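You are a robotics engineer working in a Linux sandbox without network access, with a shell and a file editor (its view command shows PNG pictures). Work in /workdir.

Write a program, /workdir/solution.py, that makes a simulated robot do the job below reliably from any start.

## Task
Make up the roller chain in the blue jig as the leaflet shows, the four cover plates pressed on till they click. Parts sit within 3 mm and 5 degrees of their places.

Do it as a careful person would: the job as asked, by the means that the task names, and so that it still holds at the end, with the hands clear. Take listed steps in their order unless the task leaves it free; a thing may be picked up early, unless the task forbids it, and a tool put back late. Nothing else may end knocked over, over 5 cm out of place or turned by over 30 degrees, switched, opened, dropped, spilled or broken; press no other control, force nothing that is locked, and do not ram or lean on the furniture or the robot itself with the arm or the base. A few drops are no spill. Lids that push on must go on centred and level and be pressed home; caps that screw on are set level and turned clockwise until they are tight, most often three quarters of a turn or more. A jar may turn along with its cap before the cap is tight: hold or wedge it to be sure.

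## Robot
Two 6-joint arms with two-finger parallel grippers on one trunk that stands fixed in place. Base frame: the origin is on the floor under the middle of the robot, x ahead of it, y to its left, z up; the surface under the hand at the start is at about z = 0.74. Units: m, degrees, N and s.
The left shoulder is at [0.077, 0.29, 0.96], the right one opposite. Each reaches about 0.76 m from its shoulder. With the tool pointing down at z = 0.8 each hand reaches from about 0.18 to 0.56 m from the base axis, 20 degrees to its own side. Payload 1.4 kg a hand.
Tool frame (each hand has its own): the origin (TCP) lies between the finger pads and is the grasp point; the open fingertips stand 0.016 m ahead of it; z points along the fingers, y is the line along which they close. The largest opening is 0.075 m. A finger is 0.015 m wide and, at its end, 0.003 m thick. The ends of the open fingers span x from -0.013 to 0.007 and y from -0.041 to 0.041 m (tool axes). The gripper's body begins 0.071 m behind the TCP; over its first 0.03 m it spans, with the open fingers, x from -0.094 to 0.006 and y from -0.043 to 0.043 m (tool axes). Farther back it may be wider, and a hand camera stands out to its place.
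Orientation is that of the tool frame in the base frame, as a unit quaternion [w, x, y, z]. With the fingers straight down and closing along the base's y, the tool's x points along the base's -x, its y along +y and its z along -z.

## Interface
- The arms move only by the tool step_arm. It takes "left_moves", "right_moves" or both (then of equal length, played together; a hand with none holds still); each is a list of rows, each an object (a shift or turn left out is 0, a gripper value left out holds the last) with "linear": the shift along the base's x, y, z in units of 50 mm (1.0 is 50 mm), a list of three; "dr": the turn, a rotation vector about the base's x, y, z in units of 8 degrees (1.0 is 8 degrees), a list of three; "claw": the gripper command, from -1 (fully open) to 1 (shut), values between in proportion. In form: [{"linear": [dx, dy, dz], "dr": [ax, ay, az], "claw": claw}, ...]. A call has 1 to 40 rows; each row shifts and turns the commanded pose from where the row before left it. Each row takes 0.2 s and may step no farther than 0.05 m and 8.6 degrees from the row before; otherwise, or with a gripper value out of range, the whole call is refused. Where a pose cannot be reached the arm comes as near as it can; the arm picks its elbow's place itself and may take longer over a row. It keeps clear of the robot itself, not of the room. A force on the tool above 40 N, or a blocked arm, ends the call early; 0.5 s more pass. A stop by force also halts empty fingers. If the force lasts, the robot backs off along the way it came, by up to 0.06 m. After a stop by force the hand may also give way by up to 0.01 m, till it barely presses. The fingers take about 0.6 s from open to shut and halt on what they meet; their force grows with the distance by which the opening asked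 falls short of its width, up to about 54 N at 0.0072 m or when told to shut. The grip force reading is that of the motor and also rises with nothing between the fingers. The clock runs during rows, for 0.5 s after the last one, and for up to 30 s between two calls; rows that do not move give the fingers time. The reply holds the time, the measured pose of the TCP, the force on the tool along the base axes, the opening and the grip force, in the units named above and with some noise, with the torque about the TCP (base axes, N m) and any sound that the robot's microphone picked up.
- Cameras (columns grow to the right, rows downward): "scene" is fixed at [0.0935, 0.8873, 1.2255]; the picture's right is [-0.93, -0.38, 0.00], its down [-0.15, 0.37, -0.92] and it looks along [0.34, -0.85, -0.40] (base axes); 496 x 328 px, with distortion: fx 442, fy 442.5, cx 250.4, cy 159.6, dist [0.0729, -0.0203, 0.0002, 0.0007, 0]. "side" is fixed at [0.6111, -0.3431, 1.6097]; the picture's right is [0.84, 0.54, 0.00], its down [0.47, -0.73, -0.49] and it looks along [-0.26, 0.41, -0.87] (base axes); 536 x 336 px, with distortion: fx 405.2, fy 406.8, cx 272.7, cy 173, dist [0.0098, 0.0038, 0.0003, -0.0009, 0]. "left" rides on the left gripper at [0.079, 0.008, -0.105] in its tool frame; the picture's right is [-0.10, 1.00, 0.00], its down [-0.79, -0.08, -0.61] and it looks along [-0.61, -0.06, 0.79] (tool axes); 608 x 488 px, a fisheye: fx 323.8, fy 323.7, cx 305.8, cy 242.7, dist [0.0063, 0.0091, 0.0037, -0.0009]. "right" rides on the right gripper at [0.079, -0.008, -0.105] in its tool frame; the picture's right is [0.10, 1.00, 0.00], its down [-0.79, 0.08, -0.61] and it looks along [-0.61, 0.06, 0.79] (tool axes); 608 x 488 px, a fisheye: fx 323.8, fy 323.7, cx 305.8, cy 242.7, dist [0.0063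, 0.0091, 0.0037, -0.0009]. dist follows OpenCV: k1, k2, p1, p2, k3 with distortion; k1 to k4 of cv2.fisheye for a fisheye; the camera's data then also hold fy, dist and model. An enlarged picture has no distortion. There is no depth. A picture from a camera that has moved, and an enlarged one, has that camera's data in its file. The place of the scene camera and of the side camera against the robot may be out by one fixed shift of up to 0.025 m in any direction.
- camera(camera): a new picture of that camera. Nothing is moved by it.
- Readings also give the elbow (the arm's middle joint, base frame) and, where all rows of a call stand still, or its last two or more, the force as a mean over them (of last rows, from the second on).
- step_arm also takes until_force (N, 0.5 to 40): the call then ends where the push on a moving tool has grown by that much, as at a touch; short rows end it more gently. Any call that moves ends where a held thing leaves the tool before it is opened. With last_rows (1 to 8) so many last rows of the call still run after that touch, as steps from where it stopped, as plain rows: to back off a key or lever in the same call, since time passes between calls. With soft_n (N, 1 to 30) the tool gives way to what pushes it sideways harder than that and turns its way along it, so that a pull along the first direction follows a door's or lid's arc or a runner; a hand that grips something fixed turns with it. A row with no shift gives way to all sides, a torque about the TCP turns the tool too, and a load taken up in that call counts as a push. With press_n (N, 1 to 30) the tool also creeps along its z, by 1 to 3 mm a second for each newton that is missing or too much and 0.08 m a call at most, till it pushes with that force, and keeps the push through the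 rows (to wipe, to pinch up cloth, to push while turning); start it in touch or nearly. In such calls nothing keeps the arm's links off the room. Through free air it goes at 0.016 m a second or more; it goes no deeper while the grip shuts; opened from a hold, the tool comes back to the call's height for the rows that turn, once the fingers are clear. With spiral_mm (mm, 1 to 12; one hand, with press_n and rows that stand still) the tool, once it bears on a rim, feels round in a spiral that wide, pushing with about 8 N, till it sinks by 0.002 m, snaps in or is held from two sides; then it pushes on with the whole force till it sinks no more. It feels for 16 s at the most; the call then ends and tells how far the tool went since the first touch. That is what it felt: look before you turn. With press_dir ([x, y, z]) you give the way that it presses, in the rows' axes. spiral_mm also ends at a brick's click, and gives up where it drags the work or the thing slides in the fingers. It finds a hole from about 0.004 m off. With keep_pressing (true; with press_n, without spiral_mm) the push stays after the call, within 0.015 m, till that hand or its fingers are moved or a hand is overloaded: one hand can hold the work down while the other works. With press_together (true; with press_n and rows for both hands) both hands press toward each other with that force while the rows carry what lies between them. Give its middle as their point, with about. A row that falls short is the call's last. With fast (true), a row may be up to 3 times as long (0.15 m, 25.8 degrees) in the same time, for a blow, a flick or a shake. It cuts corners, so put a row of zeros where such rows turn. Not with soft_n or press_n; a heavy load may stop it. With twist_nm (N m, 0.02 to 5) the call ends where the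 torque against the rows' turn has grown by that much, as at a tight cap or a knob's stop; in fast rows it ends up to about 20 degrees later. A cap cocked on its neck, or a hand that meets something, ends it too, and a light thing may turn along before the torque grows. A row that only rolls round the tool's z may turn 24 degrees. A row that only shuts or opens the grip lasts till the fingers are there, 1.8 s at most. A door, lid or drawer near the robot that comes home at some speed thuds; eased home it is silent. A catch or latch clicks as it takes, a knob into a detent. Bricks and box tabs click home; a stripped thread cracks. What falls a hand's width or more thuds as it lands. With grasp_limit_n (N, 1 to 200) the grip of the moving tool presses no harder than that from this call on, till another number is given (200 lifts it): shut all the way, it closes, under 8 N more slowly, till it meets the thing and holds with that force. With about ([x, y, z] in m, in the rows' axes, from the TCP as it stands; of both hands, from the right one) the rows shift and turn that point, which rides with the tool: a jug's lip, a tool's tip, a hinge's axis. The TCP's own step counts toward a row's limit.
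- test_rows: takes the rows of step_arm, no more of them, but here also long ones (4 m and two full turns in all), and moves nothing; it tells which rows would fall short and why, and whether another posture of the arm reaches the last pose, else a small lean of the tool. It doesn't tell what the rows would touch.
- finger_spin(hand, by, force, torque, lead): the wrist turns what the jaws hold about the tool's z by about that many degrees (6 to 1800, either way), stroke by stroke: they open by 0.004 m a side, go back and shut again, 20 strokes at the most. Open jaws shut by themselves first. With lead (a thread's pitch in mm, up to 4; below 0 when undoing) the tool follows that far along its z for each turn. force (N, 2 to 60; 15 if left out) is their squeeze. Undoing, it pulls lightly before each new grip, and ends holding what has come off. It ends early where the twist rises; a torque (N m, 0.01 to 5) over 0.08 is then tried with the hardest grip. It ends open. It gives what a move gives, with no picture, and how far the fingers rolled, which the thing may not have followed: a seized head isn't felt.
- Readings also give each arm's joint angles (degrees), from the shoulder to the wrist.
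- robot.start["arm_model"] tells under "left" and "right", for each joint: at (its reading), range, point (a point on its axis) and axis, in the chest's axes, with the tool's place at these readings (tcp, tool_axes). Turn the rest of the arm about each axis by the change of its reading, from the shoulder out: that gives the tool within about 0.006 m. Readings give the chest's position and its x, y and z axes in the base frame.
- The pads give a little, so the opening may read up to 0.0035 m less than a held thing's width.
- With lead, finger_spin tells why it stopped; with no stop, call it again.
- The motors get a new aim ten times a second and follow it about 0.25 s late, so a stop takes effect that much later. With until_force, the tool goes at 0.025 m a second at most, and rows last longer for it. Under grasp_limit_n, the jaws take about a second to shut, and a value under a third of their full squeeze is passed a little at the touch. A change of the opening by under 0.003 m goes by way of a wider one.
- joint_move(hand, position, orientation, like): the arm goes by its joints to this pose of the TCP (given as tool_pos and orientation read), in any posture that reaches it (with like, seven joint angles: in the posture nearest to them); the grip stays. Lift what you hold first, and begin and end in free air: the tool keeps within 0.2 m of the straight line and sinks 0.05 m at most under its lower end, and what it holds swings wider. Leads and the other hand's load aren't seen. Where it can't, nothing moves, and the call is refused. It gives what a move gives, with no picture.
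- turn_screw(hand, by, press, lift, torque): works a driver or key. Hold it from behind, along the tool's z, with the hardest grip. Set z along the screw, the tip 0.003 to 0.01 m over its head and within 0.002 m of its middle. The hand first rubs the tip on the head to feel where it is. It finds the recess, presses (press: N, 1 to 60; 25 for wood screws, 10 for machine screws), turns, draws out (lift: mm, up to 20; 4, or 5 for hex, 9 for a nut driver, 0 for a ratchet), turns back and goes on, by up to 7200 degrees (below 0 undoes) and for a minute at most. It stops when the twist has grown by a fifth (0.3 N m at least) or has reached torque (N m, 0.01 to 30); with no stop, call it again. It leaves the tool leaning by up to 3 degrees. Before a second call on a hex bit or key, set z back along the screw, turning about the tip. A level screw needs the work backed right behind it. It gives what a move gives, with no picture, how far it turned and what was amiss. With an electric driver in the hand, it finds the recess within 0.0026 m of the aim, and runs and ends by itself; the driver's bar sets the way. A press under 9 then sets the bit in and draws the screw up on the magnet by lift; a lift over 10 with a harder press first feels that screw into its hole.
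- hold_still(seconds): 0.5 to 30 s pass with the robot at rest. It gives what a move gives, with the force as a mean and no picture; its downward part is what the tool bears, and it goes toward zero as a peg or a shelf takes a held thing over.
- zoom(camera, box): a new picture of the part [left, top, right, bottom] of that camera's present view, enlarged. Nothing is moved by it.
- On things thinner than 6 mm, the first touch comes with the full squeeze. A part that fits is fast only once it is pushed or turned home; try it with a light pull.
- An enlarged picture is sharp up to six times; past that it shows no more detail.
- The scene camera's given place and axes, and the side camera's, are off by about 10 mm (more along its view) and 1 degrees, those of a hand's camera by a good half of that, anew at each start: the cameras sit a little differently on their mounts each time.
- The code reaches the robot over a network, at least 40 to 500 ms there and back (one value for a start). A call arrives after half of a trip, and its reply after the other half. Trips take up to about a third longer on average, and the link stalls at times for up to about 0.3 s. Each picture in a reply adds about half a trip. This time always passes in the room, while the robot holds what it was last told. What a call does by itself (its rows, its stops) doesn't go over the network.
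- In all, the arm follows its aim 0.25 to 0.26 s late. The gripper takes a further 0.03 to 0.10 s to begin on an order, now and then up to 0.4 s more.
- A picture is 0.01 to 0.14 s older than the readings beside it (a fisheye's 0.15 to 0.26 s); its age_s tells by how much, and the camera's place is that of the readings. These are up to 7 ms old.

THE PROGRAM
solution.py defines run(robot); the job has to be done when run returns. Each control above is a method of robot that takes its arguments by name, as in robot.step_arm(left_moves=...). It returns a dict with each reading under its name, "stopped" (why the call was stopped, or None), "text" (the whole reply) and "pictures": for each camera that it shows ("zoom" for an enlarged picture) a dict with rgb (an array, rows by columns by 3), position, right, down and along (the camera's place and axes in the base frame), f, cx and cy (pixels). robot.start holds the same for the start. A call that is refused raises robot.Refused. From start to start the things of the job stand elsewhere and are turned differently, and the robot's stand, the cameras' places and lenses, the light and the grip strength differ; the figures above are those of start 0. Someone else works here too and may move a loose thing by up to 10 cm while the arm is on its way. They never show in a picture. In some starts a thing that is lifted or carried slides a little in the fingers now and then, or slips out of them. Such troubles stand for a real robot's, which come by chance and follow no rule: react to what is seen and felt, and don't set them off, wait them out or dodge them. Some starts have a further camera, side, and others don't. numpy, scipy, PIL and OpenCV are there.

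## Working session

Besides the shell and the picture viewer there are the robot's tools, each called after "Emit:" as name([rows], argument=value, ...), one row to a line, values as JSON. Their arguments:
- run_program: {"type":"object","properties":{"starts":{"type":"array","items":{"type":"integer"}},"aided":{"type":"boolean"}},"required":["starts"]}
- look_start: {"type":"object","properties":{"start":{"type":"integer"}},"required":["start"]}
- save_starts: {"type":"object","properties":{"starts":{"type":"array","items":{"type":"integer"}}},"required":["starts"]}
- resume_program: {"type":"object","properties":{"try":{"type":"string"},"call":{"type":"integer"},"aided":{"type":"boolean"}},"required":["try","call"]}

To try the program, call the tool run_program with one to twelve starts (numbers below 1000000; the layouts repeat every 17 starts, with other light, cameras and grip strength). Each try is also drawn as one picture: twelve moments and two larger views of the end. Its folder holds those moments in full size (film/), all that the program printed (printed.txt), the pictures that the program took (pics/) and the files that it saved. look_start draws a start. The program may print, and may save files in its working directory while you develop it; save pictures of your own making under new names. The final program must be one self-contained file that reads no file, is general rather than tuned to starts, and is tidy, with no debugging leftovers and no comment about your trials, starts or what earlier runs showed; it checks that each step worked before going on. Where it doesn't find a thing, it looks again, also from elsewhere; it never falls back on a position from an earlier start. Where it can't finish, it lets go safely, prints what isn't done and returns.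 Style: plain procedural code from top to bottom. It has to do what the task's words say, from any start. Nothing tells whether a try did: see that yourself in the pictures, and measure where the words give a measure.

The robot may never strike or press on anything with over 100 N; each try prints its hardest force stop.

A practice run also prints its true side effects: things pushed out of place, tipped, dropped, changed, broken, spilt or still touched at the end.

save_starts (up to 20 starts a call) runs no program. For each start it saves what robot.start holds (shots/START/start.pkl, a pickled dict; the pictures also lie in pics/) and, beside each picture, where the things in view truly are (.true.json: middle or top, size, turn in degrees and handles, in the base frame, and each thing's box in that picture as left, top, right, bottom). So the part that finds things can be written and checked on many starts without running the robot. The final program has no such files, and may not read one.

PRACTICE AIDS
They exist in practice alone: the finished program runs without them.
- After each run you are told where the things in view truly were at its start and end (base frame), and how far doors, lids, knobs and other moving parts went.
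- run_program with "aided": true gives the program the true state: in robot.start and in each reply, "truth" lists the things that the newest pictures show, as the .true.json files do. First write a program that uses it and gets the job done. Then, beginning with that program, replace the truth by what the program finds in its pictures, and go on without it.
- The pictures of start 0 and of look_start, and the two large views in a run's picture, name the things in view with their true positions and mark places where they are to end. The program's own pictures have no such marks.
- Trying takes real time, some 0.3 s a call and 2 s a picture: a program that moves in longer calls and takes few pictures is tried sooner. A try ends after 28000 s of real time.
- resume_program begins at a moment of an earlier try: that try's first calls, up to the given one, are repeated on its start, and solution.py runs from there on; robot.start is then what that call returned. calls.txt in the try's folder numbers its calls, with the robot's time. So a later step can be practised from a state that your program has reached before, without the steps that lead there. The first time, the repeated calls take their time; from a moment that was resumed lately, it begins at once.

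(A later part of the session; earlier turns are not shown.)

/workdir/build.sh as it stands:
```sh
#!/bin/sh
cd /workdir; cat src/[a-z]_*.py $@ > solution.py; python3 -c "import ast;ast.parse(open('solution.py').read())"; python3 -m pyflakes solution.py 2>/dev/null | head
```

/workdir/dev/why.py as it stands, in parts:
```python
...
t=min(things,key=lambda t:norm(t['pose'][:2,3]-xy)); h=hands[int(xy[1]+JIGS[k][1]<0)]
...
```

```bash
cd /workdir && cp -r src dev/src024 && ./build.sh && awk 'length>125 {print FILENAME":"FNR": "length}' src/*.py | wc -l; awk 'length>120' solution.py | wc -l; python3 - <<'E'
import ast,re,collections
s=open('solution.py').read(); t=ast.parse(s)
names=[n.name for n in t.body if isinstance(n,ast.FunctionDef)]+[x.id for n in t.body if isinstance(n,ast.Assign) for tt in n.targets for x in ast.walk(tt) if isinstance(x,ast.Name)]
uses=collections.Counter(n.id for n in ast.walk(t) if isinstance(n,ast.Name) and isinstance(n.ctx,ast.Load))
print('unused',[n for n in names if not uses[n]])
print('once',[n for n in names if uses[n]==1])
for f in ast.walk(t):
    if isinstance(f,ast.FunctionDef):
        st={n.id for n in ast.walk(f) if isinstance(n,ast.Name) and isinstance(n.ctx,ast.Store)}|{a.arg for a in f.args.args}
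        ld={n.id for n in ast.walk(f) if isinstance(n,ast.Name) and isinstance(n.ctx,ast.Load)}
        if st-ld-{'_'}: print(f.name,st-ld-{'_'})
        sh=st&set(names)
        if sh: print('shadow',f.name,sh)
print([n for n in ('re','cache','product','cv2','inv','norm','linear_sum_assignment','Rotation') if not uses[n]])
print('nodoc',[n.name for n in t.body if isinstance(n,ast.FunctionDef) and not ast.get_docstring(n)])
E
```

```text
25
51
unused ['run']
once ['turn_of', 'rectangle', 'inner_points', 'right_way_up', 'jig_edges', 'finger_edges', 'mask_gripper', 'edge_peaks', 'new_hand', 'hand_picture', 'fit_mount', 'place_jig_roughly', 'lobe_edges', 'candidates', 'find_parts', 'fallen_turns', 'tiles_round', 'scan', 'coloured', 'find_fallen', 'sunk', 'update_map', 'pinches', 'pinches_cleanly', 'all_grips', 'place_costs', 'free_spots', 'onward_cost', 'handy_spot', 'next_move', 'engage', 'put_in', 'inspect', 'loose', 'move_part', 'lay_parts', 'press_home', 'make_chain', 'HANDS', 'LYING_ROLL', 'LEAFLET_LEAN', 'UNEXPLAINED', 'DRIFT', 'TABLE_IN_BASE', 'TRUNK_FRONT', 'TILTS', 'FITS', 'STIFFNESS', 'TRAVEL_HEIGHT', 'FINE', 'ENTERED', 'WIGGLES', 'STEPS']
shadow ring {'count'}
shadow line {'count'}
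shadow flanks {'count'}
shadow finger_edges {'count'}
shadow place_jig_roughly {'count'}
shadow end_grips {'on_table'}
shadow strain {'tool'}
shadow detour_plan {'take'}
[]
nodoc ['rot', 'turn_of', 'pose', 'at', 'apply', 'unit', 'yaw_of', 'tilt_of', 'raised', 'tool_reading', 'loop', 'ring', 'line', 'polygon', 'rectangle', 'octagon', 'bulk_of', 'inner_points', 'lean_of', 'middle_of', 'jig_outline', 'given_camera_pose', 'mask_gripper', 'eye_in', 'visible', 'sigmas', 'fit_part', 'new_hand', 'blueness', 'nearest_seat', 'empty_places', 'on_jig', 'apart', 'listed', 'forget', 'on_table', 'free_spots', 'tool', 'rows_to', 'count', 'holding', 'let_go', 'loose', 'run']
```

```bash
cd /workdir && cat dev/ed.py; awk 'length>120 {print FILENAME":"FNR": "$0}' src/*.py | sed 's/src\///' | cut -c1-190
```

```text
def _f(f): return '/workdir/'+f if '/' in f else '/workdir/src/%s.py'%f
def sub(f,a,b):
    f=_f(f); s=open(f).read(); assert s.count(a)==1,(f,s.count(a),a); open(f,'w').write(s.replace(a,b))
def between(f,a,b,new):
    f=_f(f); s=open(f).read(); i=s.index(a); j=s.index(b,i+1) if b else len(s); open(f,'w').write(s[:i]+new+s[j:])
b_shapes.py:92:     return np.vstack([np.zeros((0, 5))] + [cylinders(thing['kind'], thing['pose']) for thing in things if thing is not but])
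b_shapes.py:174:                         (7, 2.3, 10), (7.3, 3.6, 3), (7.3, 4.9, -6), (9.1, 8.6, -22), (10.5, 18, -45)]) + [0, width / 2 + 1, 0]
b_shapes.py:181:     levels = np.array([(16, -6, 5, 2.5), (10, -11, 7, 3), (3, -17, 7, 4), (-8, -27, 7.5, 5.5), (-22, -38, 9, 9), (-40, -55, 10, 17),
c_camera.py:47:     body = np.array([(x, y, -56) for x in (-94, -40, 11) for y in np.linspace(-62, 62, 9)] + [(0, -62, -100), (0, 62, -100)])
d_calibration.py:116:         fine = max((fit(picture, np.eye(4), edges_at, expected, (3, 2, 1.5, 1, 1, 1), pivot, step=step) for step in starts),
e_finding.py:43:     """The likeliest poses of upright parts of a kind at height z in an area (x0, x1, y0, y1): two ends a pitch apart."""
e_finding.py:57:         ends[seen] += (sample(field, uv) * np.c_[n[:, 0] ** 2 - n[:, 1] ** 2, 2 * n[:, 0] * n[:, 1]]).sum(1) / len(model)
e_finding.py:69:         if score > .3 and len(best) < most and all(norm(gap(T, B)[:3]) > 6 for B in best) and plausible(picture, kind, T):
e_finding.py:125:             scores = (sample(field, uv + shifts[:, None]) * np.c_[n[:, 0] ** 2 - n[:, 1] ** 2, 2 * n.prod(1)]).sum(2) @ evenly(n)
e_finding.py:149:     """Parts of a kind that aren't among the things and lie in any pose near a point, or over an empty place; the clearest first."""
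e_finding.py:152:     for y, z, roll in product(empty_places(kind, PLACES[kind], things), np.arange(SEAT[kind], ENTRY[kind] + 1, 7), (-20, 0, 20)):
e_finding.py:154:     fits = [fit_part(picture, kind, T, sigmas(4, 4, 4, 12, 12, 12), (3, 2, 2, 1.5, 1, 1, .8, .8), solids) for T in guesses]
e_finding.py:164:     points, solids = apply(part['pose'], hull(part['kind'])), bulk_of([thing for thing in things if thing['kind'] == ROLLER])
e_finding.py:180:         same = [part for part in found if part['kind'] == thing['kind'] and apart(part, thing) < 22 and not astray(thing)]
e_finding.py:212:     """Marks whether a part that was measured in a picture lies in one of its places; a plate may still stand a little high.
e_finding.py:214:     A picture tells least about depth, so the part is first slid along the line of sight to where it suits that place best."""
e_finding.py:219:     thing['placed'] = norm(slide) < 4.5 and np.hypot(x, y) < 2.5 and abs(z) < (5.5 if plate else 1.5) and abs(off[3:]).max() < 4.5
f_planning.py:19:     """The tool with its lowest point at the height `tips`, and the pads centred on the origin at the height `contact`."""
f_planning.py:33:     return [dict(tool=at(0, 0, 0, flip) @ pad_pose(tilt, *levels), width=width, opening=min(OPEN, width + 22), tilt=tilt,
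f_planning.py:66:     for (point, direction, width, cost), side, tilt, (play, dearer, most) in product(pinches(kind), (1, -1), TILTS, FITS):
f_planning.py:73:         heights = apply(frame @ pad_pose(tilt, -deepest, 0), bulk)[:, 2] - floor - np.where(bulk[:, 2] < -60, 3, 2 * (kind != PLATE))
f_planning.py:135:                       + 3 * sum(name == hand['name'] and abs(tilt - grip['tilt']) < 8 for name, tilt in thing.get('failed', []))
f_planning.py:143:     return np.repeat([[strain(hand, T, grip, solids, span) for grip in end_grips(kind, False)[::2]] for hand in hands], 2, 1)
f_planning.py:188:     """What is left to do for a part that has been set down. One on its side is best stood up near a shoulder, its top toward it."""
f_planning.py:200:     """The free poses on the table for a part in this grip, each with its cost; `release` is such a pose at the origin."""
f_planning.py:203:     return [(strain(hand, P, grip, solids, span) + norm(P[:2, 3] - near[:2]) / 200 + (P[0, 3] < -130), P) for P in poses]
f_planning.py:247:     costs = np.array([[min((pick + place).min(), DETOUR) for place in placing] for pick in picking]).reshape(-1, len(placing))
g_moving.py:49:     """What to aim at so that a tool that is held up at T bears straight down with this force: the joints give like springs."""
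g_moving.py:76:     hand['slack'] = slack + short if touch or blocked(hand, poses[-1]) else np.clip(slack + short / 2, -2 * SLACK, 2 * SLACK)
g_moving.py:103:     """Goes up, across above all the parts, and down to T. It keeps in front of the leaflet, and carries parts beside the chain."""
g_moving.py:112:     middle = hand_pose((out[:3, 3] + back[:3, 3]) / 2, (yaw_of(up) + yaw_of(over)) / 2, (tilt_of(up) + tilt_of(over)) / 2)
g_moving.py:114:     return move(robot, hand, [P for before, P in zip([here] + path, path) if miss(gap(before, P)) > 1e-3] or [T], opening)
g_moving.py:124:     """Takes a hand out of the other's way; False if it doesn't get there. An arm that is held up first moves off its trunk."""
g_moving.py:137:     """A picture of the hand's camera: the whole, or an enlarged one round a point. It is taken anew if the arm hadn't come to rest."""
g_moving.py:153:     """An enlarged picture round a point of the jig, and the jig's pose in it; a whole picture helps if the jig isn't recognised."""
g_moving.py:163:     """Corrects a thing's pose by an enlarged picture, trying other guesses if it fits badly; False if it isn't seen there."""
g_moving.py:165:         return max((fit_part(picture, thing['kind'], T, spread, FINE[first:], solids) for T in poses for first in (0, 2)),
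g_moving.py:184:     A part of the kind `lost` that isn't found upright is sought in every pose; enlarged pictures check the likeliest finds."""
g_moving.py:196:             close = take_picture(robot, hand, middle_of(part), np.clip(22000 / norm(eye_in(picture, part['pose'])), 55, 135))
g_moving.py:197:             if refit(close, part, things, sigmas(3, 3, 3, 8, 8, 8)) and part['score'] > .55 and believable(close, part, things):
h_handling.py:4: # A part that is in a hand is not in the list of things: it is the hand's 'held', and 'hold' is its pose in the tool's frame.
h_handling.py:48:     """Measures the held part against the hand and against the jig. Gives the jig's pose as seen; None if the part isn't seen."""
h_handling.py:70:     """Lines the held part up by sight and lowers it till it has entered its seat. Gives the jig's pose as seen, or None.
h_handling.py:102:     """Sets the held part into its place in the jig; False if it didn't get there. One that sticks on the pins is pushed down."""
h_handling.py:115:     if kind != PIN and listed(thing, things) and norm(gap(thing['pose'], seat)[:2]) < 4 and lean_of(kind, thing['pose']) < 12:
h_handling.py:122:     """Measures a part that should lie in the jig, and marks whether it does; one that isn't there at all is forgotten."""
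h_handling.py:169:     """The hand that best presses on the middle of a part in the jig, and the pose at which its shut fingertips touch it."""
i_job.py:5: STEPS = ((PIN, POCKETS, ()), (ROLLER, (-64., 0., 64.), (-128., 128.)), (ROLLER, (-128., 128.), ()), (PLATE, POCKETS, ()))
i_job.py:45:         to_do = [(kind, empty, list(later)) for kind, places, later in STEPS if (empty := empty_places(kind, places, things))]
i_job.py:80:         plates = sorted((thing for thing in things if thing['placed'] and thing['kind'] == PLATE), key=lambda plate: -plate['pose'][1, 3])
i_job.py:104:             print('Not done: the cover plate at %.0f mm from the middle of the jig is not pressed home.' % plate['pose'][1, 3])
```

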